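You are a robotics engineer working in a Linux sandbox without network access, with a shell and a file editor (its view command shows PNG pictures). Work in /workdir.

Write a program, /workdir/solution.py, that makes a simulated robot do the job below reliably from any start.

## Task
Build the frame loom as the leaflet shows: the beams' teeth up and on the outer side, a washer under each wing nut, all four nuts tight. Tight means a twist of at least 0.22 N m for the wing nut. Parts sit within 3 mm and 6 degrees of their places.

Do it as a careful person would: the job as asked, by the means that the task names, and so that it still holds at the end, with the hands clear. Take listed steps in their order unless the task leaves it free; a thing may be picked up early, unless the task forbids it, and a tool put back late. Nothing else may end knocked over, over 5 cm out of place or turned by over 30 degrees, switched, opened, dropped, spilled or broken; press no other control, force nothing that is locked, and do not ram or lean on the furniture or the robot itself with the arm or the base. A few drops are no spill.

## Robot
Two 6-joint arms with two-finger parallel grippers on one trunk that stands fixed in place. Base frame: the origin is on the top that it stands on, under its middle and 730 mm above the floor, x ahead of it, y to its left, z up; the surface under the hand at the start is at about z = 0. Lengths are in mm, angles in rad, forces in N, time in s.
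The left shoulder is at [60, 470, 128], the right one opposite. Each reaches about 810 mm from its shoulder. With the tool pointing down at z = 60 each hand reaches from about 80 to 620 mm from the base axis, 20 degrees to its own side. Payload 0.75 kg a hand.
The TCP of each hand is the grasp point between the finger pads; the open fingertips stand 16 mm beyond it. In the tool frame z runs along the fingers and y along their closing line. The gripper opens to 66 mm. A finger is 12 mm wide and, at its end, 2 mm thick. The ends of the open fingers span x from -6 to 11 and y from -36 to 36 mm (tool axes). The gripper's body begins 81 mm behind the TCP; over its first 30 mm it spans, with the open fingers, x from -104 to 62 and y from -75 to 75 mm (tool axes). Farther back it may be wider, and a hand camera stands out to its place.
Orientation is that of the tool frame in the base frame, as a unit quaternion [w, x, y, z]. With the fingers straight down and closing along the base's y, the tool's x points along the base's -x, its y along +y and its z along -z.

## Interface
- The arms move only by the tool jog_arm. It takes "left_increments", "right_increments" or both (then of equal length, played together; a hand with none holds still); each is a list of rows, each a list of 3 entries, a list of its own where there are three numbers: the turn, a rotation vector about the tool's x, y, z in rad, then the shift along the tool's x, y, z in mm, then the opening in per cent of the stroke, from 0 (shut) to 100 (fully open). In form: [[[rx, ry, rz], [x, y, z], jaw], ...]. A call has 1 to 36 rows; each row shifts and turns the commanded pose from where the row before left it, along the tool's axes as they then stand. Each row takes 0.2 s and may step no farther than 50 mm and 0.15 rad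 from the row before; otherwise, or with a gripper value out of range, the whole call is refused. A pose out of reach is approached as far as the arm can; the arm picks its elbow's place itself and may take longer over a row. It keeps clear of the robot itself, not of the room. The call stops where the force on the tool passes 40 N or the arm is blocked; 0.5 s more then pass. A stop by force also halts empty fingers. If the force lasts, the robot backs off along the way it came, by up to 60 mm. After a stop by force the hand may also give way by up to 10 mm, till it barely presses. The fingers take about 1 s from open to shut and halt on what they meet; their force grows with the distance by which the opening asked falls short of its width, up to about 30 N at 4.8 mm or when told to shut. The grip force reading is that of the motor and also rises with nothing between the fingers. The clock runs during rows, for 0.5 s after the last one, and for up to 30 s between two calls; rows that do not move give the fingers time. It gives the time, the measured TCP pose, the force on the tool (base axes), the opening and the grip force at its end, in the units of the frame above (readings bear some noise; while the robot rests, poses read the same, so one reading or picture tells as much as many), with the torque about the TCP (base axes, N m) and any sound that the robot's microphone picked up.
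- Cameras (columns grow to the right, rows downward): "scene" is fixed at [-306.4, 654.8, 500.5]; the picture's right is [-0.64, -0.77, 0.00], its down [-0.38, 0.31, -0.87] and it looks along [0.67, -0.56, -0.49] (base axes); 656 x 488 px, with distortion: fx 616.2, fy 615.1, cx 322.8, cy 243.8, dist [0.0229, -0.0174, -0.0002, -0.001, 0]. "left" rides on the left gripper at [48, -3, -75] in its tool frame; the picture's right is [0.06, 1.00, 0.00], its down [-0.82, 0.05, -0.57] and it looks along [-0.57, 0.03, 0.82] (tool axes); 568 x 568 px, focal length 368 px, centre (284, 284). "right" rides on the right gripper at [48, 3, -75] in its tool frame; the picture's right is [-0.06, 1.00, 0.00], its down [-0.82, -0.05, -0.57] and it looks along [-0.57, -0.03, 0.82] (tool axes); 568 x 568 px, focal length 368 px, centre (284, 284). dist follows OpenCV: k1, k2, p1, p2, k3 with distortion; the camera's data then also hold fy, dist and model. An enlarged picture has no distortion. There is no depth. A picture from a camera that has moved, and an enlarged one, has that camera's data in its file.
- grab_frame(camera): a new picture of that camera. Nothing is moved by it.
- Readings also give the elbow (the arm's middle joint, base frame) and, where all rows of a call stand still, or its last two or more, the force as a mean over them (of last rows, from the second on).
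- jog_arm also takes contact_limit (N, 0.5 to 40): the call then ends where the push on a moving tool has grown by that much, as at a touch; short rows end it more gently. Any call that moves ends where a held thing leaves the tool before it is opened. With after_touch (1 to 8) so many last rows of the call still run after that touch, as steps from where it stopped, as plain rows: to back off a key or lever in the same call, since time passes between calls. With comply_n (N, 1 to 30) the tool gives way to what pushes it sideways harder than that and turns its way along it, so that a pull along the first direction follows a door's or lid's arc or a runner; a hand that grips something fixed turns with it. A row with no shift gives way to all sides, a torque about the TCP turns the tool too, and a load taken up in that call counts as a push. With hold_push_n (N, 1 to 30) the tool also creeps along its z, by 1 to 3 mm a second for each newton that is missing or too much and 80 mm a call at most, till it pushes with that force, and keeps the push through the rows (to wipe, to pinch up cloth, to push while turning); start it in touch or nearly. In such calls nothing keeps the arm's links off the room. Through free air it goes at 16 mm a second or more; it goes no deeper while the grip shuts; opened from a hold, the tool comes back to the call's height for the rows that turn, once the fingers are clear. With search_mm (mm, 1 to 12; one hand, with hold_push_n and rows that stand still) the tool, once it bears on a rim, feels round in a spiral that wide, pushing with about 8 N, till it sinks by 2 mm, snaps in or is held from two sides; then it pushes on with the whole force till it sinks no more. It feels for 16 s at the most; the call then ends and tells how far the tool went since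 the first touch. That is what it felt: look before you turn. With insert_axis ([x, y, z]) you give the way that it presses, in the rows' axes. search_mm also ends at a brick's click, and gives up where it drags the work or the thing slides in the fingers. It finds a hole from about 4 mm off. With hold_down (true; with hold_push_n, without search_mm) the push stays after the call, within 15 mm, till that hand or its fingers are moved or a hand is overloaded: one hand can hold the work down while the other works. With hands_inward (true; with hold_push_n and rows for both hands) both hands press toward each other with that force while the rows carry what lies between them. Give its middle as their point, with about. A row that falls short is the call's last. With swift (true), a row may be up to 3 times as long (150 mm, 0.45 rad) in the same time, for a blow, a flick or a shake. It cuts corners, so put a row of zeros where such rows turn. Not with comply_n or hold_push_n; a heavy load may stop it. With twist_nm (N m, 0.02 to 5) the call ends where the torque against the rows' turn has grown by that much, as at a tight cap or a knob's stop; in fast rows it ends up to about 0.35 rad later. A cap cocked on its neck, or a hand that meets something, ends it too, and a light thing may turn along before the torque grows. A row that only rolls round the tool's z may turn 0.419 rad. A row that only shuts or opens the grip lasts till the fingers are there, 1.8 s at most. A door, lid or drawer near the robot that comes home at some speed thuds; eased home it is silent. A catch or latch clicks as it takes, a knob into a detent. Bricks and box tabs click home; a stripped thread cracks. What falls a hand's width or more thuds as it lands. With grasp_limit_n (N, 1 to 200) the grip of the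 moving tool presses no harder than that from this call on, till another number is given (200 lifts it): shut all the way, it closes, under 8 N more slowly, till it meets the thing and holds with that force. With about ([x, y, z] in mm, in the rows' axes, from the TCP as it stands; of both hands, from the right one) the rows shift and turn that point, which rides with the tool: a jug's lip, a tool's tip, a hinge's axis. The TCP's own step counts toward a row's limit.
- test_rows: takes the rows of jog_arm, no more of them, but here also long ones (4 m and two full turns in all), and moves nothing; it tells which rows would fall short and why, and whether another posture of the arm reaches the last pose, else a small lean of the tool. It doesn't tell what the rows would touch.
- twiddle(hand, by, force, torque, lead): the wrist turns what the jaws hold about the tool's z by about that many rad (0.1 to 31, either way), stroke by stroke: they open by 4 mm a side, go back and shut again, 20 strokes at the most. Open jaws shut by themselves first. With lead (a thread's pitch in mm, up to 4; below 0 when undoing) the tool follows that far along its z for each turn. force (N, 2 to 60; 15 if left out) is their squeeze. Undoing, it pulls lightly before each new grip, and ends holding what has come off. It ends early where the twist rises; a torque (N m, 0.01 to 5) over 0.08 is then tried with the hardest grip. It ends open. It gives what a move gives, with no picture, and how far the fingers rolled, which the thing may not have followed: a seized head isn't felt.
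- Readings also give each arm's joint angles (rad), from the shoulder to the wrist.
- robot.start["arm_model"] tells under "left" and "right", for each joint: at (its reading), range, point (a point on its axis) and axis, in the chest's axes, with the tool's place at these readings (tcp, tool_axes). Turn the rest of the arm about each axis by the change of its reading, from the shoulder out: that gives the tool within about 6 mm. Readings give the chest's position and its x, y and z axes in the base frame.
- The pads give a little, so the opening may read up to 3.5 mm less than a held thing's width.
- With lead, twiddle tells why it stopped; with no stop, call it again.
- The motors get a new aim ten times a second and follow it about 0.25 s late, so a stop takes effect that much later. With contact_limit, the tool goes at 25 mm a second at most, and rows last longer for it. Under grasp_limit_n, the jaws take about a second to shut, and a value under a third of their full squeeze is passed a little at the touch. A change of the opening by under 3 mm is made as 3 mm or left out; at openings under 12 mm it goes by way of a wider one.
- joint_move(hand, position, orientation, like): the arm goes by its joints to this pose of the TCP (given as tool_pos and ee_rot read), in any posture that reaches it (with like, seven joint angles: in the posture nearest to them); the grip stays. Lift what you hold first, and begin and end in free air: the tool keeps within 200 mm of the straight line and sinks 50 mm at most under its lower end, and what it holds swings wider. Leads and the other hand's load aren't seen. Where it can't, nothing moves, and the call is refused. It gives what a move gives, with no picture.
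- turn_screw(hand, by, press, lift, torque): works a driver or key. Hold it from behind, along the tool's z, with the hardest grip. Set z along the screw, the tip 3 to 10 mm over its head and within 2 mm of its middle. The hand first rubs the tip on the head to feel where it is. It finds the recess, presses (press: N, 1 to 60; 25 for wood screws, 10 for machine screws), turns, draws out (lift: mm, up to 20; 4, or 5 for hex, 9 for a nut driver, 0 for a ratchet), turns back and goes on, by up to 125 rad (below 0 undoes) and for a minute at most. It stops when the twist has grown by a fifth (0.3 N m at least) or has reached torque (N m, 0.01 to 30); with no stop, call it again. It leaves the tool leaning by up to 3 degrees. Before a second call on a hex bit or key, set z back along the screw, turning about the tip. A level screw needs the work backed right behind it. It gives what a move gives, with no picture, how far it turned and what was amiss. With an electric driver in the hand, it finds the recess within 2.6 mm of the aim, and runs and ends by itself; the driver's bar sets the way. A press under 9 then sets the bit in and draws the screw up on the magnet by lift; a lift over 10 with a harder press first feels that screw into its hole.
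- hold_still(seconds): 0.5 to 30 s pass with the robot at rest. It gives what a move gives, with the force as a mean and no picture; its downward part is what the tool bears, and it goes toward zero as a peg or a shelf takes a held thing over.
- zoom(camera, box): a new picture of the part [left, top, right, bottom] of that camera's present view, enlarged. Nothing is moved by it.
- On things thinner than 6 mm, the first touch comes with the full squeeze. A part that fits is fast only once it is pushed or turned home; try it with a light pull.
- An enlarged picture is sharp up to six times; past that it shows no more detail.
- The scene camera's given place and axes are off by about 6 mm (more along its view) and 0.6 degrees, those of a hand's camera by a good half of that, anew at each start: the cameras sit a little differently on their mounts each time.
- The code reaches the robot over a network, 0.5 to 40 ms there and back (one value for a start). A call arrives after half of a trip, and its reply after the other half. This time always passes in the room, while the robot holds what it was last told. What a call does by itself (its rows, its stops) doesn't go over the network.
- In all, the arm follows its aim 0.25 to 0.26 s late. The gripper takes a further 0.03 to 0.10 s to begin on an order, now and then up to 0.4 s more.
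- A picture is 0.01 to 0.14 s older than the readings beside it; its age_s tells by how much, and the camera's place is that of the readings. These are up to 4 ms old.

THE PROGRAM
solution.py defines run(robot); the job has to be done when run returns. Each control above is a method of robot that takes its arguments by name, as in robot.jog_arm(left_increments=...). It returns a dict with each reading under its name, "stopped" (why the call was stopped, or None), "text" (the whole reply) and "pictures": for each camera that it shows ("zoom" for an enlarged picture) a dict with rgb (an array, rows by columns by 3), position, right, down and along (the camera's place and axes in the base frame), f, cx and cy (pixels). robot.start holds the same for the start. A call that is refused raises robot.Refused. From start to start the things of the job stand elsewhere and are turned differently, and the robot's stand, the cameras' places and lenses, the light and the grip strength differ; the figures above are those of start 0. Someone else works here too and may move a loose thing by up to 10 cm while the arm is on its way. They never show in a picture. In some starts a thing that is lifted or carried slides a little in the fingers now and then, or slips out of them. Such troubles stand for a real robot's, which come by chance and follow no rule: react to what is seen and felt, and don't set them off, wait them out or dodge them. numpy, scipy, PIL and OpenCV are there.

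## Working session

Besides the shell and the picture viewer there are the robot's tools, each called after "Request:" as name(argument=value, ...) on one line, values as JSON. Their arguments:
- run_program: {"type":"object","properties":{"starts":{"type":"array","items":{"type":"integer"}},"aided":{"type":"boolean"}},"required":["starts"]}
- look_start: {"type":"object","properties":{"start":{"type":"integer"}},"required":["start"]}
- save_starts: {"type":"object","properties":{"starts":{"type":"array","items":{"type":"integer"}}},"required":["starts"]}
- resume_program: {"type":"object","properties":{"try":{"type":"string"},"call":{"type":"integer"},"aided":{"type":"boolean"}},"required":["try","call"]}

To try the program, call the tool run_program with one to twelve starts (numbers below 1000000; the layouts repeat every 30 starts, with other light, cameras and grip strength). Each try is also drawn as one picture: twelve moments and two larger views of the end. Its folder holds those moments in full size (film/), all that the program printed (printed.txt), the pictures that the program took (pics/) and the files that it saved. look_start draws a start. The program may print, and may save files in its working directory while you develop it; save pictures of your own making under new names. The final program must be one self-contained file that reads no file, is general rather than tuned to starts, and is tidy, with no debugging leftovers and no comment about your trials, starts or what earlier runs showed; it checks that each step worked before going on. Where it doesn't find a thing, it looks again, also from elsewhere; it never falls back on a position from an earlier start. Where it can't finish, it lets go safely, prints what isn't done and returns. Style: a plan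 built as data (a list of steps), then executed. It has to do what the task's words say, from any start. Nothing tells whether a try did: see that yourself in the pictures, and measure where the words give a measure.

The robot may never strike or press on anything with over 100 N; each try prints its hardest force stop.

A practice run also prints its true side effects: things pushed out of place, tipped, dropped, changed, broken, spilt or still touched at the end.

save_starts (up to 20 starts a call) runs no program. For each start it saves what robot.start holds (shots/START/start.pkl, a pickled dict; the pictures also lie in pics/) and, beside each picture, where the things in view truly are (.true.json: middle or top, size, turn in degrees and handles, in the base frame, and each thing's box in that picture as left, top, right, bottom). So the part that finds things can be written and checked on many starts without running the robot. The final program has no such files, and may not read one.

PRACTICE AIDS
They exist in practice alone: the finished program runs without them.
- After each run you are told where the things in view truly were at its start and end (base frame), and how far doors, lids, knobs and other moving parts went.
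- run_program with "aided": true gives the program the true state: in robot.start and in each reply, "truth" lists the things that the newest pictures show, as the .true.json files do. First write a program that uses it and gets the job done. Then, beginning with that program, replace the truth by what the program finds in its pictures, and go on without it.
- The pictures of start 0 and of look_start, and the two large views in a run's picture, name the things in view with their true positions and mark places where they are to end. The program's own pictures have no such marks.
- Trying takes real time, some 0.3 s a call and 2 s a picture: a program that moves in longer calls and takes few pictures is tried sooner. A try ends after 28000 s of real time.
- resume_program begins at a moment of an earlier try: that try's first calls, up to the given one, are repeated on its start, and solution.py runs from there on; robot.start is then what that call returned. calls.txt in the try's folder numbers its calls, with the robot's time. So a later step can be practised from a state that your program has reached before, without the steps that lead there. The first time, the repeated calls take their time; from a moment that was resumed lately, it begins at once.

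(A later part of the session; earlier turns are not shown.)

Request:
run_program(starts=[48,42,45,52,53,54,55,56], aided=true)

```text
start 48: the program ran to its end; ended at 38 s after 43 calls; force stops 0; side effects: none; picture: runs/040_start48/film.png
truly, at the start (base frame, mm): loom frame middle [397.0, 94.0, 23.0], turned -98.0 degrees; warp beam middle [343.0, 337.0, 12.0], turned -97.0 degrees; warp beam middle [490.0, 397.0, 12.0], turned 179.0 degrees; washer middle [277.0, -125.0, 17.0], turned 84.0 degrees; washer middle [321.0, -130.0, 17.0], turned 84.0 degrees; washer middle [365.0, -135.0, 17.0], turned 84.0 degrees; washer middle [409.0, -139.0, 17.0], turned 84.0 degrees; heddle block middle [163.0, -26.0, 20.0], turned -22.0 degrees; heddle block middle [228.0, 25.0, 20.0], turned -176.0 degrees; heddle bar middle [313.0, 472.0, 12.0], turned 75.0 degrees; lease stick middle [205.0, 189.0, 5.0], turned -4.0 degrees; wing nut middle [571.0, -198.0, 7.0], turned -62.0 degrees; wing nut middle [197.0, 93.0, 16.0], turned -140.0 degrees; wing nut middle [447.0, -288.0, 7.0], turned -35.0 degrees; wing nut middle [529.0, -274.0, 7.0], turned -30.0 degrees; parts board middle [339.0, -164.0, 8.0], turned -96.0 degrees
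truly, at the end (base frame, mm): loom frame middle [397.0, 94.0, 23.0], turned -98.0 degrees; warp beam middle [343.0, 337.0, 12.0], turned -97.0 degrees; warp beam middle [490.0, 397.0, 12.0], turned 179.0 degrees; washer middle [277.0, -125.0, 17.0], turned 84.0 degrees; washer middle [321.0, -130.0, 17.0], turned 84.0 degrees; washer middle [365.0, -135.0, 17.0], turned 84.0 degrees; washer middle [409.0, -139.0, 17.0], turned 84.0 degrees; heddle block middle [163.0, -26.0, 20.0], turned -22.0 degrees; heddle block middle [228.0, 25.0, 20.0], turned -176.0 degrees; heddle bar middle [313.0, 472.0, 12.0], turned 75.0 degrees; lease stick middle [205.0, 189.0, 5.0], turned -4.0 degrees; wing nut middle [571.0, -198.0, 7.0], turned -62.0 degrees; wing nut middle [197.0, 93.0, 16.0], turned -140.0 degrees; wing nut middle [447.0, -288.0, 7.0], turned -35.0 degrees; wing nut middle [529.0, -274.0, 7.0], turned -30.0 degrees
survey: the right arm does not get to its place
survey: stopped in row 5 (right hand): the arm was blocked; the commanded pose is now the measured one
survey: the hand fell short in row 2 (row 2: joint 3, 5 at its end (1 is at the shoulder); short by 32.0 mm and 0.14 rad)
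survey: the hand fell short in row 1 (row 1: joint 3, 5 at its end (1 is at the shoulder); short by 28.0 mm and 0.105 rad)
survey: the hand fell short in row 1 (row 1: joint 3, 5 at its end (1 is at the shoulder); short by 28.0 mm and 0.105 rad)
survey: the hand fell short in row 1 (row 1: joint 3, 5 at its end (1 is at the shoulder); short by 28.0 mm and 0.105 rad)
survey: the hand fell short in row 1 (row 1: joint 3, 5 at its end (1 is at the shoulder); short by 28.0 mm and 0.105 rad)
survey: the hand fell short in row 1 (row 1: joint 3, 5 at its end (1 is at the shoulder); short by 28.0 mm and 0.105 rad)
survey: the hand fell short in row 1 (row 1: joint 3, 5 at its end (1 is at the shoulder); short by 29.0 mm and 0.105 rad)
survey: the hand fell short in row 1 (row 1: joint 3, 5 at its end (1 is at the shoulder); short by 19.0 mm and 0.087 rad)
survey: the hand fell short in row 1 (row 1: joint 3, 5 at its end (1 is at the shoulder); short by 28.0 mm and 0.105 rad)
survey: the hand fell short in row 1 (row 1: joint 3, 5 at its end (1 is at the shoulder); short by 28.0 mm and 0.105 rad)
survey: the hand fell short in row 1 (row 1: joint 3, 5 at its end (1 is at the shoulder); short by 28.0 mm and 0.105 rad)
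survey: the hand fell short in row 1 (row 1: joint 3, 5 at its end (1 is at the shoulder); short by 28.0 mm and 0.105 rad)
survey: the hand fell short in row 1 (row 1: joint 3, 5 at its end (1 is at the shoulder); short by 28.0 mm and 0.105 rad)
survey: the hand fell short in row 1 (row 1: joint 3, 5 at its end (1 is at the shoulder); short by 29.0 mm and 0.105 rad)
survey: the hand fell short in row 1 (row 1: joint 3, 5 at its end (1 is at the shoulder); short by 29.0 mm and 0.105 rad)
survey: the hand fell short in row 1 (row 1: joint 3, 5 at its end (1 is at the shoulder); short by 28.0 mm and 0.105 rad)
survey: the hand fell short in row 1 (row 1: joint 3, 5 at its end (1 is at the shoulder); short by 28.0 mm and 0.105 rad)
survey: the hand fell short in row 1 (row 1: joint 3, 5 at its end (1 is at the shoulder); short by 19.0 mm and 0.087 rad)

start 42: the program ran to its end; ended at 580 s after 539 calls; force stops 0; side effects: none; picture: runs/040_start42/film.png
truly, at the start (base frame, mm): loom frame middle [374.0, 100.0, 23.0], turned -94.0 degrees; warp beam middle [401.0, 311.0, 12.0], turned -92.0 degrees; warp beam middle [370.0, 376.0, 12.0], turned -92.0 degrees; washer middle [358.0, -116.0, 17.0], turned 92.0 degrees; washer middle [402.0, -114.0, 17.0], turned 92.0 degrees; washer middle [446.0, -113.0, 17.0], turned 92.0 degrees; washer middle [490.0, -112.0, 17.0], turned 92.0 degrees; heddle block middle [153.0, -4.0, 20.0], turned 31.0 degrees; heddle block middle [235.0, -208.0, 20.0], turned 98.0 degrees; heddle bar middle [304.0, 441.0, 12.0], turned -84.0 degrees; lease stick middle [192.0, 217.0, 5.0], turned 8.0 degrees; wing nut middle [175.0, -91.0, 7.0], turned -167.0 degrees; wing nut middle [357.0, -257.0, 7.0],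 turned 99.0 degrees; wing nut middle [523.0, -161.0, 7.0], turned -174.0 degrees; wing nut middle [186.0, -159.0, 7.0], turned 156.0 degrees; parts board middle [425.0, -146.0, 8.0], turned -88.0 degrees
truly, at the end (base frame, mm): loom frame middle [374.0, 100.0, 23.0], turned -94.0 degrees; warp beam middle [401.0, 311.0, 12.0], turned -92.0 degrees; warp beam middle [370.0, 376.0, 12.0], turned -92.0 degrees; washer middle [205.0, -87.0, 8.0], turned -57.0 degrees; washer middle [402.0, -114.0, 17.0], turned 92.0 degrees; washer middle [446.0, -113.0, 17.0], turned 92.0 degrees; washer middle [490.0, -112.0, 17.0], turned 92.0 degrees; heddle block middle [153.0, -4.0, 20.0], turned 31.0 degrees; heddle block middle [235.0, -209.0, 20.0], turned 98.0 degrees; heddle bar middle [304.0, 441.0, 12.0], turned -84.0 degrees; lease stick middle [192.0, 217.0, 5.0], turned 8.0 degrees; wing nut middle [175.0, -91.0, 7.0], turned -167.0 degrees; wing nut middle [357.0, -257.0, 7.0], turned 99.0 degrees; wing nut middle [523.0, -161.0, 7.0], turned -174.0 degrees; wing nut middle [186.0, -159.0, 7.0], turned 156.0 degrees; parts board middle [425.0, -146.0, 8.0], turned -88.0 degrees
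truly, parts that move: kit box left lid wing turns from 90 (shut) to 0 (open) degrees: 0 at the start, 0 to 0 on the way, 0 at the end; kit box right lid wing turns from 90 (shut) to 0 (open) degrees: 0 at the start, 0 to 0 on the way, 0 at the end; kit box lid flap turns from 90 (shut) to 0 (open) degrees: 0 at the start, 0 to 0 on the way, 0 at the end

start 45: the program ran to its end; ended at 664 s after 527 calls; force stops 0; side effects: none; picture: runs/040_start45/film.png
truly, at the start (base frame, mm): loom frame middle [293.0, 152.0, 23.0], turned -84.0 degrees; warp beam middle [337.0, 359.0, 12.0], turned 86.0 degrees; warp beam middle [428.0, 421.0, 12.0], turned -86.0 degrees; washer middle [299.0, -84.0, 17.0], turned 98.0 degrees; washer middle [343.0, -78.0, 17.0], turned 98.0 degrees; washer middle [387.0, -72.0, 17.0], turned 98.0 degrees; washer middle [430.0, -66.0, 17.0], turned 98.0 degrees; heddle block middle [402.0, -230.0, 20.0], turned -152.0 degrees; heddle block middle [131.0, -214.0, 20.0], turned -164.0 degrees; heddle bar middle [406.0, 507.0, 12.0], turned -106.0 degrees; lease stick middle [65.0, 169.0, 5.0], turned 4.0 degrees; wing nut middle [278.0, -152.0, 7.0], turned -110.0 degrees; wing nut middle [463.0, -128.0, 9.0], turned -86.0 degrees; wing nut middle [153.0, -147.0, 7.0], turned 83.0 degrees; wing nut middle [401.0, -115.0, 15.0], turned 108.0 degrees; parts board middle [369.0, -107.0, 8.0], turned -82.0 degrees
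truly, at the end (base frame, mm): loom frame middle [293.0, 152.0, 23.0], turned -84.0 degrees; warp beam middle [337.0, 359.0, 12.0], turned 86.0 degrees; warp beam middle [428.0, 421.0, 12.0], turned -86.0 degrees; washer middle [288.0, -176.0, 5.0], turned 79.0 degrees; washer middle [269.0, -138.0, 1.0], turned -169.0 degrees; washer middle [387.0, -72.0, 17.0], turned 98.0 degrees; washer middle [432.0, -61.0, 16.0], turned 101.0 degrees; heddle block middle [402.0, -230.0, 20.0], turned -152.0 degrees; heddle block middle [131.0, -214.0, 20.0], turned -164.0 degrees; heddle bar middle [406.0, 507.0, 12.0], turned -106.0 degrees; lease stick middle [65.0, 169.0, 5.0], turned 4.0 degrees; wing nut middle [272.0, -148.0, 6.0], turned -125.0 degrees; wing nut middle [462.0, -128.0, 9.0], turned -87.0 degrees; wing nut middle [152.0, -149.0, 7.0], turned 84.0 degrees; wing nut middle [402.0, -117.0, 15.0], turned 108.0 degrees; parts board middle [369.0, -107.0, 8.0], turned -82.0 degrees
truly, parts that move: kit box lid turns from 90 (shut) to 0 (open) degrees: 0 at the start, 0 to 0 on the way, 0 at the end; kit box lid flap turns from 90 (shut) to 0 (open) degrees: 0 at the start, 0 to 0 on the way, 0 at the end; kit box left lid wing turns from 90 (shut) to 0 (open) degrees: 0 at the start, 0 to 0 on the way, 0 at the end

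start 52: the program ran to its end; ended at 618 s after 570 calls; force stops 0; side effects: none; picture: runs/040_start52/film.png
truly, at the start (base frame, mm): loom frame middle [378.0, 88.0, 23.0], turned -84.0 degrees; warp beam middle [360.0, 301.0, 12.0], turned -92.0 degrees; warp beam middle [371.0, 372.0, 12.0], turned -91.0 degrees; washer middle [344.0, -128.0, 17.0], turned 90.0 degrees; washer middle [388.0, -128.0, 17.0], turned 90.0 degrees; washer middle [432.0, -128.0, 17.0], turned 90.0 degrees; washer middle [476.0, -128.0, 17.0], turned 90.0 degrees; heddle block middle [114.0, 22.0, 20.0], turned 138.0 degrees; heddle block middle [253.0, -277.0, 20.0], turned -115.0 degrees; heddle bar middle [361.0, 460.0, 12.0], turned -105.0 degrees; lease stick middle [148.0, 225.0, 5.0], turned -35.0 degrees; wing nut middle [239.0, 72.0, 7.0], turned 90.0 degrees; wing nut middle [454.0, -268.0, 7.0], turned -155.0 degrees; wing nut middle [303.0, -142.0, 7.0], turned -3.0 degrees; wing nut middle [354.0, -222.0, 15.0], turned -122.0 degrees; parts board middle [410.0, -160.0, 8.0], turned -90.0 degrees
truly, at the end (base frame, mm): loom frame middle [379.0, 88.0, 23.0], turned -84.0 degrees; warp beam middle [360.0, 301.0, 12.0], turned -92.0 degrees; warp beam middle [371.0, 372.0, 12.0], turned -91.0 degrees; washer middle [344.0, -128.0, 17.0], turned 90.0 degrees; washer middle [436.0, -129.0, 18.0], turned -133.0 degrees; washer middle [432.0, -128.0, 17.0], turned 90.0 degrees; washer middle [476.0, -128.0, 17.0], turned 90.0 degrees; heddle block middle [114.0, 22.0, 20.0], turned 138.0 degrees; heddle block middle [253.0, -277.0, 20.0], turned -115.0 degrees; heddle bar middle [361.0, 460.0, 12.0], turned -105.0 degrees; lease stick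 middle [148.0, 225.0, 5.0], turned -35.0 degrees; wing nut middle [239.0, 72.0, 7.0], turned 90.0 degrees; wing nut middle [454.0, -268.0, 7.0], turned -155.0 degrees; wing nut middle [303.0, -142.0, 7.0], turned -3.0 degrees; wing nut middle [355.0, -220.0, 15.0], turned -122.0 degrees; parts board middle [410.0, -160.0, 8.0], turned -90.0 degrees
truly, parts that move: kit box lid flap turns from 90 (shut) to 0 (open) degrees: 0 at the start, 0 to 0 on the way, 0 at the end; kit box left lid wing turns from 90 (shut) to 0 (open) degrees: 0 at the start, 0 to 0 on the way, 0 at the end; kit box right lid wing turns from 90 (shut) to 0 (open) degrees: 0 at the start, 0 to 0 on the way, 0 at the end; kit box lid turns from 90 (shut) to 0 (open) degrees: 0 at the start, 0 to 0 on the way, 0 at the end

start 53: the program ran to its end; ended at 747 s after 625 calls; force stops 0; side effects: none; picture: runs/040_start53/film.png
truly, at the start (base frame, mm): loom frame middle [354.0, 160.0, 23.0], turned -97.0 degrees; warp beam middle [348.0, 359.0, 12.0], turned -90.0 degrees; warp beam middle [493.0, 514.0, 12.0], turned 85.0 degrees; washer middle [285.0, -62.0, 17.0], turned 89.0 degrees; washer middle [329.0, -62.0, 17.0], turned 89.0 degrees; washer middle [373.0, -63.0, 17.0], turned 89.0 degrees; washer middle [417.0, -64.0, 17.0], turned 89.0 degrees; heddle block middle [189.0, -138.0, 20.0], turned 24.0 degrees; heddle block middle [246.0, -196.0, 20.0], turned -16.0 degrees; heddle bar middle [340.0, 439.0, 12.0], turned -102.0 degrees; lease stick middle [123.0, 254.0, 5.0], turned 141.0 degrees; wing nut middle [115.0, 97.0, 7.0], turned 180.0 degrees; wing nut middle [171.0, -39.0, 7.0], turned -60.0 degrees; wing nut middle [366.0, -173.0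, 7.0], turned 78.0 degrees; wing nut middle [467.0, -105.0, 7.0], turned 59.0 degrees; parts board middle [351.0, -95.0, 8.0], turned -91.0 degrees
truly, at the end (base frame, mm): loom frame middle [354.0, 160.0, 23.0], turned -97.0 degrees; warp beam middle [348.0, 359.0, 12.0], turned -90.0 degrees; warp beam middle [493.0, 514.0, 12.0], turned 85.0 degrees; washer middle [283.0, -61.0, 17.0], turned 91.0 degrees; washer middle [285.0, -61.0, 18.0], turned 24.0 degrees; washer middle [371.0, -63.0, 17.0], turned 88.0 degrees; washer middle [415.0, -65.0, 17.0], turned 88.0 degrees; heddle block middle [185.0, -135.0, 20.0], turned 19.0 degrees; heddle block middle [246.0, -196.0, 20.0], turned -16.0 degrees; heddle bar middle [340.0, 439.0, 12.0], turned -102.0 degrees; lease stick middle [123.0, 254.0, 5.0], turned 141.0 degrees; wing nut middle [115.0, 97.0, 7.0], turned 180.0 degrees; wing nut middle [171.0, -39.0, 7.0], turned -60.0 degrees; wing nut middle [366.0, -173.0, 7.0], turned 78.0 degrees; wing nut middle [468.0, -103.0, 7.0], turned 59.0 degrees; parts board middle [348.0, -95.0, 8.0], turned -92.0 degrees
truly, parts that move: kit box left lid wing turns from 90 (shut) to 0 (open) degrees: 0 at the start, 0 to 0 on the way, 0 at the end; kit box lid flap turns from 90 (shut) to 0 (open) degrees: 0 at the start, 0 to 0 on the way, 0 at the end; kit box lid turns from 90 (shut) to 0 (open) degrees: 0 at the start, 0 to 0 on the way, 0 at the end

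start 54: the program ran to its end; ended at 669 s after 521 calls; force stops 0; side effects: none; picture: runs/040_start54/film.png
truly, at the start (base frame, mm): loom frame middle [402.0, 106.0, 23.0], turned -86.0 degrees; warp beam middle [393.0, 320.0, 12.0], turned -90.0 degrees; warp beam middle [440.0, 374.0, 12.0], turned -94.0 degrees; washer middle [370.0, -122.0, 17.0], turned 87.0 degrees; washer middle [414.0, -125.0, 17.0], turned 87.0 degrees; washer middle [458.0, -127.0, 17.0], turned 87.0 degrees; washer middle [501.0, -129.0, 17.0], turned 87.0 degrees; heddle block middle [276.0, -264.0, 20.0], turned -52.0 degrees; heddle block middle [122.0, -116.0, 20.0], turned 84.0 degrees; heddle bar middle [406.0, 447.0, 12.0], turned -80.0 degrees; lease stick middle [184.0, 60.0, 5.0], turned -170.0 degrees; wing nut middle [381.0, -79.0, 7.0], turned -155.0 degrees; wing nut middle [202.0, -103.0, 7.0], turned 112.0 degrees; wing nut middle [243.0, -125.0, 7.0], turned -95.0 degrees; wing nut middle [263.0, 16.0, 7.0], turned -78.0 degrees; parts board middle [434.0, -158.0, 8.0], turned -93.0 degrees
truly, at the end (base frame, mm): loom frame middle [402.0, 106.0, 23.0], turned -86.0 degrees; warp beam middle [393.0, 320.0, 12.0], turned -90.0 degrees; warp beam middle [440.0, 374.0, 12.0], turned -94.0 degrees; washer middle [439.0, -122.0, 17.0], turned 100.0 degrees; washer middle [415.0, -125.0, 16.0], turned 88.0 degrees; washer middle [459.0, -131.0, 14.0], turned 64.0 degrees; washer middle [503.0, -128.0, 17.0], turned 87.0 degrees; heddle block middle [276.0, -264.0, 20.0], turned -52.0 degrees; heddle block middle [122.0, -116.0, 20.0], turned 84.0 degrees; heddle bar middle [406.0, 447.0, 12.0], turned -80.0 degrees; lease stick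 middle [184.0, 60.0, 5.0], turned -170.0 degrees; wing nut middle [382.0, -74.0, 6.0], turned -152.0 degrees; wing nut middle [186.0, -155.0, 6.0], turned 129.0 degrees; wing nut middle [244.0, -125.0, 7.0], turned -94.0 degrees; wing nut middle [263.0, 16.0, 7.0], turned -78.0 degrees; parts board middle [435.0, -154.0, 8.0], turned -93.0 degrees
truly, parts that move: kit box lid flap turns from 90 (shut) to 0 (open) degrees: 0 at the start, 0 to 0 on the way, 0 at the end

start 55: the program ran to its end; ended at 688 s after 543 calls; force stops 0; side effects: none; picture: runs/040_start55/film.png
truly, at the start (base frame, mm): loom frame middle [406.0, 71.0, 23.0], turned -90.0 degrees; warp beam middle [357.0, 291.0, 12.0], turned -91.0 degrees; warp beam middle [474.0, 362.0, 12.0], turned -95.0 degrees; washer middle [300.0, -141.0, 17.0], turned 89.0 degrees; washer middle [344.0, -141.0, 17.0], turned 89.0 degrees; washer middle [388.0, -142.0, 17.0], turned 89.0 degrees; washer middle [432.0, -142.0, 17.0], turned 89.0 degrees; heddle block middle [261.0, 118.0, 20.0], turned -64.0 degrees; heddle block middle [103.0, -120.0, 20.0], turned -68.0 degrees; heddle bar middle [347.0, 433.0, 12.0], turned -83.0 degrees; lease stick middle [166.0, 110.0, 5.0], turned 166.0 degrees; wing nut middle [282.0, -250.0, 7.0], turned 151.0 degrees; wing nut middle [522.0, -197.0, 7.0], turned 94.0 degrees; wing nut middle [237.0, 48.0, 7.0], turned -163.0 degrees; wing nut middle [397.0, -215.0, 15.0], turned 94.0 degrees; parts board middle [366.0, -173.0, 8.0], turned -91.0 degrees
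truly, at the end (base frame, mm): loom frame middle [406.0, 71.0, 23.0], turned -90.0 degrees; warp beam middle [357.0, 291.0, 12.0], turned -91.0 degrees; warp beam middle [474.0, 362.0, 12.0], turned -95.0 degrees; washer middle [421.0, -129.0, 9.0], turned -170.0 degrees; washer middle [345.0, -136.0, 16.0], turned 89.0 degrees; washer middle [315.0, -159.0, 9.0], turned -64.0 degrees; washer middle [326.0, -89.0, 1.0], turned 151.0 degrees; heddle block middle [261.0, 118.0, 20.0], turned -64.0 degrees; heddle block middle [103.0, -120.0, 20.0], turned -68.0 degrees; heddle bar middle [347.0, 433.0, 12.0], turned -83.0 degrees; lease stick middle [166.0, 110.0, 5.0], turned 166.0 degrees; wing nut middle [282.0, -250.0, 7.0], turned 151.0 degrees; wing nut middle [522.0, -197.0, 7.0], turned 94.0 degrees; wing nut middle [237.0, 48.0, 7.0], turned -163.0 degrees; wing nut middle [398.0, -217.0, 15.0], turned 93.0 degrees; parts board middle [366.0, -173.0, 8.0], turned -91.0 degrees
truly, parts that move: kit box left lid wing turns from 90 (shut) to 0 (open) degrees: 0 at the start, 0 to 0 on the way, 0 at the end; kit box lid flap turns from 90 (shut) to 0 (open) degrees: 0 at the start, 0 to 0 on the way, 0 at the end

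start 56: the program ran to its end; ended at 640 s after 525 calls; force stops 0; side effects: none; picture: runs/040_start56/film.png
truly, at the start (base frame, mm): loom frame middle [401.0, 131.0, 23.0], turned -87.0 degrees; warp beam middle [352.0, 366.0, 12.0], turned 86.0 degrees; warp beam middle [408.0, 424.0, 12.0], turned -88.0 degrees; washer middle [339.0, -78.0, 17.0], turned 88.0 degrees; washer middle [383.0, -80.0, 17.0], turned 88.0 degrees; washer middle [427.0, -82.0, 17.0], turned 88.0 degrees; washer middle [471.0, -84.0, 17.0], turned 88.0 degrees; heddle block middle [211.0, -124.0, 20.0], turned 132.0 degrees; heddle block middle [131.0, 65.0, 20.0], turned -13.0 degrees; heddle bar middle [442.0, 538.0, 12.0], turned 89.0 degrees; lease stick middle [183.0, 331.0, 5.0], turned 157.0 degrees; wing nut middle [215.0, 157.0, 7.0], turned 138.0 degrees; wing nut middle [441.0, -141.0, 15.0], turned 171.0 degrees; wing nut middle [444.0, -212.0, 7.0], turned 166.0 degrees; wing nut middle [245.0, -49.0, 7.0], turned 21.0 degrees; parts board middle [404.0, -113.0, 8.0], turned -92.0 degrees
truly, at the end (base frame, mm): loom frame middle [401.0, 131.0, 23.0], turned -87.0 degrees; warp beam middle [352.0, 366.0, 12.0], turned 86.0 degrees; warp beam middle [408.0, 424.0, 12.0], turned -88.0 degrees; washer middle [339.0, -78.0, 17.0], turned 88.0 degrees; washer middle [432.0, -89.0, 15.0], turned -94.0 degrees; washer middle [427.0, -87.0, 15.0], turned 110.0 degrees; washer middle [471.0, -83.0, 17.0], turned 88.0 degrees; heddle block middle [210.0, -125.0, 20.0], turned 129.0 degrees; heddle block middle [131.0, 65.0, 20.0], turned -13.0 degrees; heddle bar middle [442.0, 538.0, 12.0], turned 89.0 degrees; lease stick middle [183.0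, 331.0, 5.0], turned 157.0 degrees; wing nut middle [215.0, 157.0, 7.0], turned 138.0 degrees; wing nut middle [444.0, -141.0, 15.0], turned 171.0 degrees; wing nut middle [444.0, -212.0, 7.0], turned 166.0 degrees; wing nut middle [245.0, -49.0, 7.0], turned 21.0 degrees; kit box left lid wing middle [259.0, -496.0, 2.0], turned to 0.0 degrees (shut 90.0, open 0.0)
truly, parts that move: kit box left lid wing turns from 90 (shut) to 0 (open) degrees: 0 at the start, 0 to 0 on the way, 0 at the end; kit box right lid wing turns from 90 (shut) to 0 (open) degrees: 0 at the start, 0 to 0 on the way, 0 at the end; kit box lid flap turns from 90 (shut) to 0 (open) degrees: 0 at the start, 0 to 0 on the way, 0 at the end; kit box lid turns from 90 (shut) to 0 (open) degrees: 0 at the start, 0 to 0 on the way, 0 at the end
```

```bash
cd /workdir; ls; ls src dev tools; wc -l src/*.py; ls runs | tail -12
```

```text
dev
pics
runs
shots
solution.py
src
start0
tmp
tools
dev:
__pycache__
base.py
chaos.py
fake.py
full.py
lib0.py
off.py
parts0.py
plot.py
refine.py
refine2.py
rp.py
runs
shapes0.py
t1.py
t10.py
t11.py
t12.py
t13.py
t14.py
t15.py
t16.py
t17.py
t18.py
t19.py
t2.py
t20.py
t21.py
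t22.py
t23.py
t24.py
t25.py
t26.py
t27.py
t28.py
t29.py
t3.py
t30.py
t31.py
t32.py
t33.py
t34.py
t35.py
t4.py
t40.py
t41.py
t42.py
t43.py
t44.py
t45.py
t46.py
t47.py
t48.py
t5.py
t6.py
t7.py
t8.py
t9.py
tmp
vis0.py
wdrop.py
x010.py
x013.py
x014.py
x015.py
x016.py
x017.py
x018.py
x019.py
x020.py

src:
10_geometry.py
20_shapes.py
25_parts.py
30_vision.py
40_arm.py
50_bench.py
60_hands.py
70_loom.py
80_plan.py

tools:
build.py
ctx.py
film.py
fits.py
kin.py
sheet.py
sub.py
sum.py
tab.py
    91 src/10_geometry.py
   124 src/20_shapes.py
   193 src/25_parts.py
   299 src/30_vision.py
   320 src/40_arm.py
   317 src/50_bench.py
   500 src/60_hands.py
   418 src/70_loom.py
    51 src/80_plan.py
  2313 total
039_start52
039_start53
039_start54
039_start55
040_start42
040_start45
040_start48
040_start52
040_start53
040_start54
040_start55
040_start56
```

```bash
cd /workdir; cat src/40_arm.py
```

```text
# ---------------------------------------------------------------- arms

LIMITS = np.array([[-2.5, -1.6, 0.5, -1.9, 0.12, -3.0], [2.5, 1.2, 3.0, 1.9, 2.15, 3.0]])
LINKS = [(0, 0, 0), (0, 0, 0), (59.55, 0, 300), (0, 0, 200), (0, 0, 100), (0, 0, 199.8)]
UPPER, FORE, HAND, KINK = np.hypot(59.55, 300), 300.0, 199.8, np.arctan2(59.55, 300)
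STROKE = 66.0
# how far off the base, the joint zeros, the camera mount and the sag of three joints may be
DOUBTS = np.r_[6, 6, 3, 0.012, 0.012, 0.02, rad([2, 2, 2, 4, 3, 4]), 4, 4, 4, [0.006] * 3, [0.01] * 3]


class Stopped(Exception):
    """A move ended before its last row."""


def chain(q):
    """The joints' poses, from the shoulder; the last one is the tool's."""
    R, p, joints = np.eye(3), np.zeros(3), []
    for angle, link, turn in zip(q, LINKS, (rot_z, rot_y, rot_y, rot_z, rot_y, rot_z)):
        p = p + R @ link
        R = R @ turn(angle)
        joints.append(pose(R, p))
    return joints


def forward(q):
    return chain(q)[-1]


def sagging(q):
    """How the joints give under the arm's weight, for each of the three sag figures."""
    fore = np.sin(q[1] + q[2])
    return np.eye(6)[:, [1, 2, 4]] * [(np.sin(q[1] + 0.2) + fore) / 2, fore, np.sin(q[1] + q[2] + q[4])]


def backward(T):
    """The joint angles for a pose of the tool; beyond reach the elbow is straight."""
    x, y, z = T[:3, 3] - HAND * T[:3, 2]
    cosine = np.clip((x * x + y * y + z * z - UPPER ** 2 - FORE ** 2) / (2 * UPPER * FORE), -1, 1)
    bend, waist = np.arccos(cosine), np.arctan2(y, x)
    lean = np.arctan2(np.hypot(x, y), z) - np.arctan2(FORE * np.sin(bend), UPPER + FORE * cosine) - KINK
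    M = (rot_z(waist) @ rot_y(lean + bend + KINK)).T @ T[:3, :3]
    return np.array([waist, lean, bend + KINK, np.arctan2(M[1, 2], M[0, 2]),
                     np.arccos(np.clip(M[2, 2], -1, 1)), np.arctan2(M[2, 1], -M[2, 0])])


def from_quaternion(wxyz):
    w, v = wxyz[0], np.array(wxyz[1:])
    return rot(unit(v) * 2 * np.arctan2(norm(v), w))


def to_quaternion(R):
    turn = rot_log(R)
    return [np.cos(norm(turn) / 2), *unit(turn) * np.sin(norm(turn) / 2)]


def camera_pose(picture):
    u, _, v = np.linalg.svd(np.array([picture['right'], picture['down'], picture['along']]).T)
    return pose(u @ v, picture['position'])


def turning(axes, centres, point):
    return np.c_[np.cross(axes, point - centres), axes].T


def between(A, B, pace, turn=0.12):
    """Poses along the straight way from A to B."""
    step = gap(A, B)
    n = int(max(1, np.ceil(norm(step[:3]) / pace), np.ceil(norm(step[3:]) / turn)))
    return [nudge(A, step * i / n) for i in range(1, n + 1)]


def joint_steps(a, b, pace):
    """Joint angles from a to b, so that the tool moves by about pace at a time."""
    n = int(max(norm(forward(a)[:3, 3] - forward(b)[:3, 3]) / pace, abs(b - a).max() * 280 / pace)) + 1
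    return [a + (b - a) * i / n for i in range(1, n + 1)]


class Arm:
    """Moves one arm. Poses are true ones, as far as the calibration in self.errors tells."""

    def __init__(self, robot, side):
        self.robot, self.side = robot, side
        start = robot.start
        self.shoulder = shift(*np.add(start['arm_model'][side]['point'][1], start['chest position']))
        hand = 1 if side == 'left' else -1
        self.given_mount = pose(rot_z(rad(90 - 3.43 * hand)) @ rot_x(rad(-35.07)), (48, -2.88 * hand, -74.7))
        self.errors, self.calibrated, self.skews, self.grey = np.zeros(len(DOUBTS)), False, [], None
        self.lens = {key: start['pictures'][side][key] for key in ('f', 'cx')}
        self.note(start)
        self.aim, self.bias, self.way = self.q.copy(), np.zeros(6), np.zeros(6)
        self.jaw, self.held, self.width = STROKE, None, 0.0

    def note(self, reply):
        self.read = pose(from_quaternion(reply[self.side + '_ee_rot']), reply[self.side + '_tool_pos'])
        self.q, self.elbow = self.joints_of(self.read), reply[self.side + '_joint angles'][3]
        self.opening, self.force = reply[self.side + '_opening'], norm(reply[self.side + '_force'])
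        self.twist = -self.read[:3, 2] @ reply[self.side + '_torque']

    def joints_of(self, read):
        return backward(inv(self.shoulder) @ read)

    @property
    def base(self):
        return nudge(self.shoulder, self.errors[:6])

    @property
    def mount(self):
        return nudge(self.given_mount, self.errors[12:18])

    @property
    def T(self):
        return self.tool_at(self.q)

    def offsets(self, q):
        return self.errors[6:12] + sagging(q) @ self.errors[18:]

    def tool_at(self, q):
        return self.base @ forward(q + self.offsets(q))

    def slopes(self, q, point):
        """How each joint shifts and turns what is at this point."""
        joints = self.base @ np.array(chain(q + self.offsets(q)))
        return turning(joints[range(6), :3, [2, 1, 1, 2, 1, 2]], joints[:, :3, 3], point)

    def solve(self, T, slack=0.0):
        """The joint readings at which the tool truly stands at T, or None; they may be cut short by slack."""
        true = backward(inv(self.base) @ T)
        q = true - self.offsets(true - self.offsets(true))
        q[5] = self.q[5] + wrap(q[5] - self.q[5]) if abs(q[5]) > 3 else q[5]
        return np.clip(q, *LIMITS) if (abs(np.clip(q, *LIMITS) - q) <= slack).all() else None

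    @staticmethod
    def friction(q):
        """How far each joint trails its aim while it moves."""
        load = (np.sin(q[1] + 0.2) + np.sin(q[1] + q[2])) / 2
        return rad([0.2, 0.15 + 0.5 * load, 0.33, 0.08, 0.05, 0.25])

    def send(self, aims, jaws, **options):
        """Plays one row for each of the aims, which are joint angles."""
        last, rows = forward(self.aim), []
        for aim, jaw in zip(aims, jaws):
            T = forward(aim)
            for part in between(last, T, 49, 0.148):
                step = inv(last) @ part
                rows.append([rot_log(step[:3, :3]).tolist(), step[:3, 3].tolist(), 100 * jaw / STROKE])
                last = part
        self.aim, self.jaw = aims[-1], jaws[-1]
        self.play(rows, **options)

    def play(self, rows, **options):
        for i in range(0, len(rows), 36):
            reply = self.robot.jog_arm(**{self.side + '_increments': rows[i:i + 36]}, **options)
            self.note(reply)
            short = [text for key, text in reply.items() if 'out of reach' in key]
            if reply['stopped'] or short:
                self.aim, self.way = self.q.copy(), np.zeros(6)
                raise Stopped(reply['stopped'] or 'the hand fell short in ' + short[0])

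    def follow(self, path, jaw=None, learn=True):
        """Runs through joint angles, leading each joint by its friction."""
        before = self.q
        heading, aims = np.zeros(6), []
        for q, last in zip(path, [before] + path[:-1]):
            heading = np.clip(heading + (q - last) / rad(0.06), -1, 1)
            aims.append(q + self.bias + heading * self.friction(q))
        self.way = heading
        self.send(aims, [self.jaw if jaw is None else jaw] * len(aims))
        if learn:
            moved = np.clip((self.q - before) / rad(0.1), -1, 1) if len(path) == 1 else heading
            band = self.friction(self.q)
            lag = self.aim - self.q
            bias = np.where(abs(moved) == 1, lag - moved * band, np.clip(self.bias, lag - 0.7 * band, lag + 0.7 * band))
            if abs(bias).max() > 0.045 and self.force < 10:
                # no free arm lags so much: its commanded pose is not the one on record
                note('REBASE', deg(bias), self.force)
                self.aim, bias = self.aim - bias, np.zeros(6)
            self.bias = bias.clip(-0.045, 0.045)

    def line(self, T, pace=30.0, jaw=None, learn=True):
        path = [self.solve(P, 0.05) for P in between(self.T, T, pace)]
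        if any(q is None for q in path):
            raise Stopped('the way leads out of reach')
        self.follow(path, jaw, learn)

    def creep(self, T, point, pace=4.0):
        """A short, exact step of the tool's point: the wrist makes up for big joints that would have to turn back."""
        weights = np.array([1, 1, 0.5, 25, 25, 80])
        miss = gap(self.T @ shift(*point), T @ shift(*point))
        slopes = self.slopes(self.q, apply(self.T, point))
        free, sinking = np.ones(6, bool), np.linalg.solve(slopes, np.eye(6)[2] * miss[2])
        for _ in range(4):
            step = np.linalg.lstsq(slopes * free * weights[:, None], miss * weights, rcond=None)[0] * free
            free[:3] &= ((step * self.way >= 0) | (step * sinking > rad(0.15) ** 2))[:3]
        way = np.where(abs(step) > rad(0.02), np.sign(step), self.way)
        wound = self.aim + (way - self.way) * self.friction(self.q)
        self.way, n = way, int(norm(miss[:3]) / pace) + 1
        self.send([wound + step * min(i, n) / n for i in range(1, n + 3)], [self.jaw] * (n + 2))
        note('  creep', miss * [1, 1, 1, 57.3, 57.3, 57.3], '->', gap(self.T @ shift(*point), T @ shift(*point)) * [1, 1, 1, 57.3, 57.3, 57.3], 'lag', deg(self.aim - self.q), way.astype(int))

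    def swing(self, q, pace=40.0, jaw=None):
        """Goes to the joint angles q with all joints turning evenly."""
        self.follow(joint_steps(self.q, q, pace), jaw)

    def unlock(self):
        """Bends an elbow that stands straight or beyond: it follows the shoulder when the stretched arm is lowered."""
        straight = np.r_[self.q[:2], KINK, 0, 1.9, self.q[5]]
        raised, lowered, bent = (straight + [0, lean, bend, 0, 0, 0] for lean, bend in ((-0.3, 0), (-0.05, 0), (-0.15, 0.4)))
        outward = -unit(inv(forward(raised))[:3, 3] + HAND * EZ)
        self.send([raised], [STROKE])
        self.play([[[0, 0, 0], (1.2 * outward).tolist(), 100]] * 3)
        self.send([lowered, bent], [STROKE] * 2)

    def jump(self, q):
        """Goes to the joint angles q by the robot's own way, which sets the commanded pose anew."""
        if self.elbow < 0.35:
            self.unlock()
        T = self.shoulder @ forward(q)
        self.note(self.robot.joint_move(hand=self.side, position=T[:3, 3].tolist(), like=np.insert(q, 2, 0).tolist(),
                                        orientation=list(map(float, to_quaternion(T[:3, :3])))))
        arrived = abs(self.q - q).max() < 0.06
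        self.aim, self.way = q.copy() if arrived else self.q.copy(), np.zeros(6)
        if not arrived:
            raise Stopped('the %s arm does not get to its place' % self.side)

    def settle(self):
        """Takes the lead off the joints, which would else sink slowly on."""
        self.way = np.zeros(6)
        self.send([np.r_[(self.q + self.bias)[:5], self.aim[5]]], [self.jaw])

    def trim(self, T):
        """Eases the hand toward T, but for its roll, where it works in one place for long."""
        q = self.solve(T)
        if q is not None and norm(apply(T, 16 * EZ) - apply(self.T, 16 * EZ)) > 1:
            self.send([self.aim + 0.6 * (q - self.q) * (np.arange(6) < 5)], [self.jaw])

    def roll(self, angle, pace=0.4, **options):
        """Turns the last joint alone."""
        n = int(abs(angle) / pace) + 1
        self.aim = self.aim + angle * np.eye(6)[5]
        self.play([[[0, 0, angle / n], [0, 0, 0], 100 * self.jaw / STROKE]] * n, **options)

    def rest(self):
        self.send([self.aim], [self.jaw])

    def grip(self, jaw, **options):
        self.send([self.aim], [jaw], **options)

    def look(self, points=None, rim=0.0):
        """A picture from the hand's camera, enlarged round the points if there are any."""
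        if points is None:
            picture = self.robot.grab_frame(camera=self.side)['pictures'][self.side]
        else:
            local = apply(inv(self.T @ self.mount), points)
            at = local[:, :2] / np.maximum(local[:, 2:], 1) * self.lens['f'] + self.lens['cx']
            at = np.clip(at, 0, 2 * self.lens['cx'])
            half = np.ptp(at, axis=0).max() / 2 + 8 + rim * self.lens['f'] / max(60, local[:, 2].mean())
            half = np.clip(half, 50, self.lens['cx'])
            middle = np.clip((at.min(0) + at.max(0)) / 2, half, 2 * self.lens['cx'] - half)
            box = np.r_[middle - half, middle + half].round().astype(int).tolist()
            picture = self.robot.zoom(camera=self.side, box=box)['pictures']['zoom']
        read = camera_pose(picture) @ inv(self.given_mount)
        self.skews.append(read[:3, 3] - self.read[:3, 3])
        view = View(picture, self.grey)
        view.q, view.opening = self.joints_of(shift(*-np.median(self.skews, 0)) @ read), self.opening
        self.grey = view.grey if self.grey is None else self.grey
        return self.place(view)

    def place(self, view):
        """Gives the view its camera's pose by the present calibration, and masks the fingers."""
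        view.tool = self.tool_at(view.q)
        view.T = view.tool @ self.mount
        fingers = view.paint(hand_shape(round(view.opening), False), view.tool) >= 0
        width = int((1.2 if self.calibrated else 7) * view.f / 100) * 2 + 1
        view.blocked = cv2.dilate(fingers.astype(np.uint8), np.ones((width, width))) > 0
        return view


class Sight:
    """A thing's pose as a hand's camera saw it; the thing None stands for that hand's fingertips."""

    def __init__(self, arm, view, thing, T, covariance):
        self.arm, self.q, self.thing, self.seen = arm, view.q, thing, inv(view.T) @ T
        self.weight = np.linalg.inv(np.linalg.cholesky(covariance))

    def miss(self):
        """The weighted miss, and its slopes against the arm's errors."""
        arm = self.arm
        tool = arm.tool_at(self.q) if self.thing else np.eye(4)
        camera = tool @ arm.mount
        seen, target = (camera @ self.seen, self.thing.T) if self.thing else (camera @ self.seen @ PAD, PAD)
        at = seen[:3, 3]
        swing = arm.slopes(self.q, at) * bool(self.thing)
        slopes = np.c_[np.c_[np.eye(6, 3), turning(np.eye(3), arm.base[:3, 3], at)] * bool(self.thing), swing,
                       np.eye(6, 3) @ tool[:3, :3], turning(tool[:3, :3].T, camera[:3, 3], at), swing @ sagging(self.q)]
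        return self.weight @ gap(target, seen), self.weight @ slopes * DOUBTS


def calibrate(sights):
    """Fits the arms' errors, and the places of the things, to all the sights."""
    arms = list(dict.fromkeys(sight.arm for sight in sights))
    things = list(dict.fromkeys(sight.thing for sight in sights if sight.thing))
    n, slide = len(DOUBTS), np.eye(6)[:, [0, 1, 5]] * [50, 50, 0.2]
    for turn in range(6):
        miss, J = np.zeros((len(sights), 6)), np.zeros((len(sights), 6, n * len(arms) + 3 * len(things)))
        for i, sight in enumerate(sights):
            miss[i], J[i, :, n * arms.index(sight.arm):][:, :n] = sight.miss()
            if sight.thing:
                J[i, :, n * len(arms) + 3 * things.index(sight.thing):][:, :3] = -sight.weight @ slide
        J, sizes = J.reshape(miss.size, -1), norm(miss, axis=1)
        trust = 1 / (1 + (turn > 1) * (sizes / max(6, 2.5 * np.median(sizes))) ** 4)
        x = np.concatenate([arm.errors / DOUBTS for arm in arms] + [np.zeros(3 * len(things))])
        weighted = J.T * np.repeat(trust, 6)
        step = -np.linalg.solve(weighted @ J + np.eye(len(x)), weighted @ miss.ravel() + x)
        for arm, change in zip(arms, step[:n * len(arms)].reshape(-1, n)):
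            arm.errors = arm.errors + change * DOUBTS
        for thing, change in zip(things, step[n * len(arms):].reshape(-1, 3)):
            thing.local = nudge(thing.local, slide @ change)
    return sizes
```

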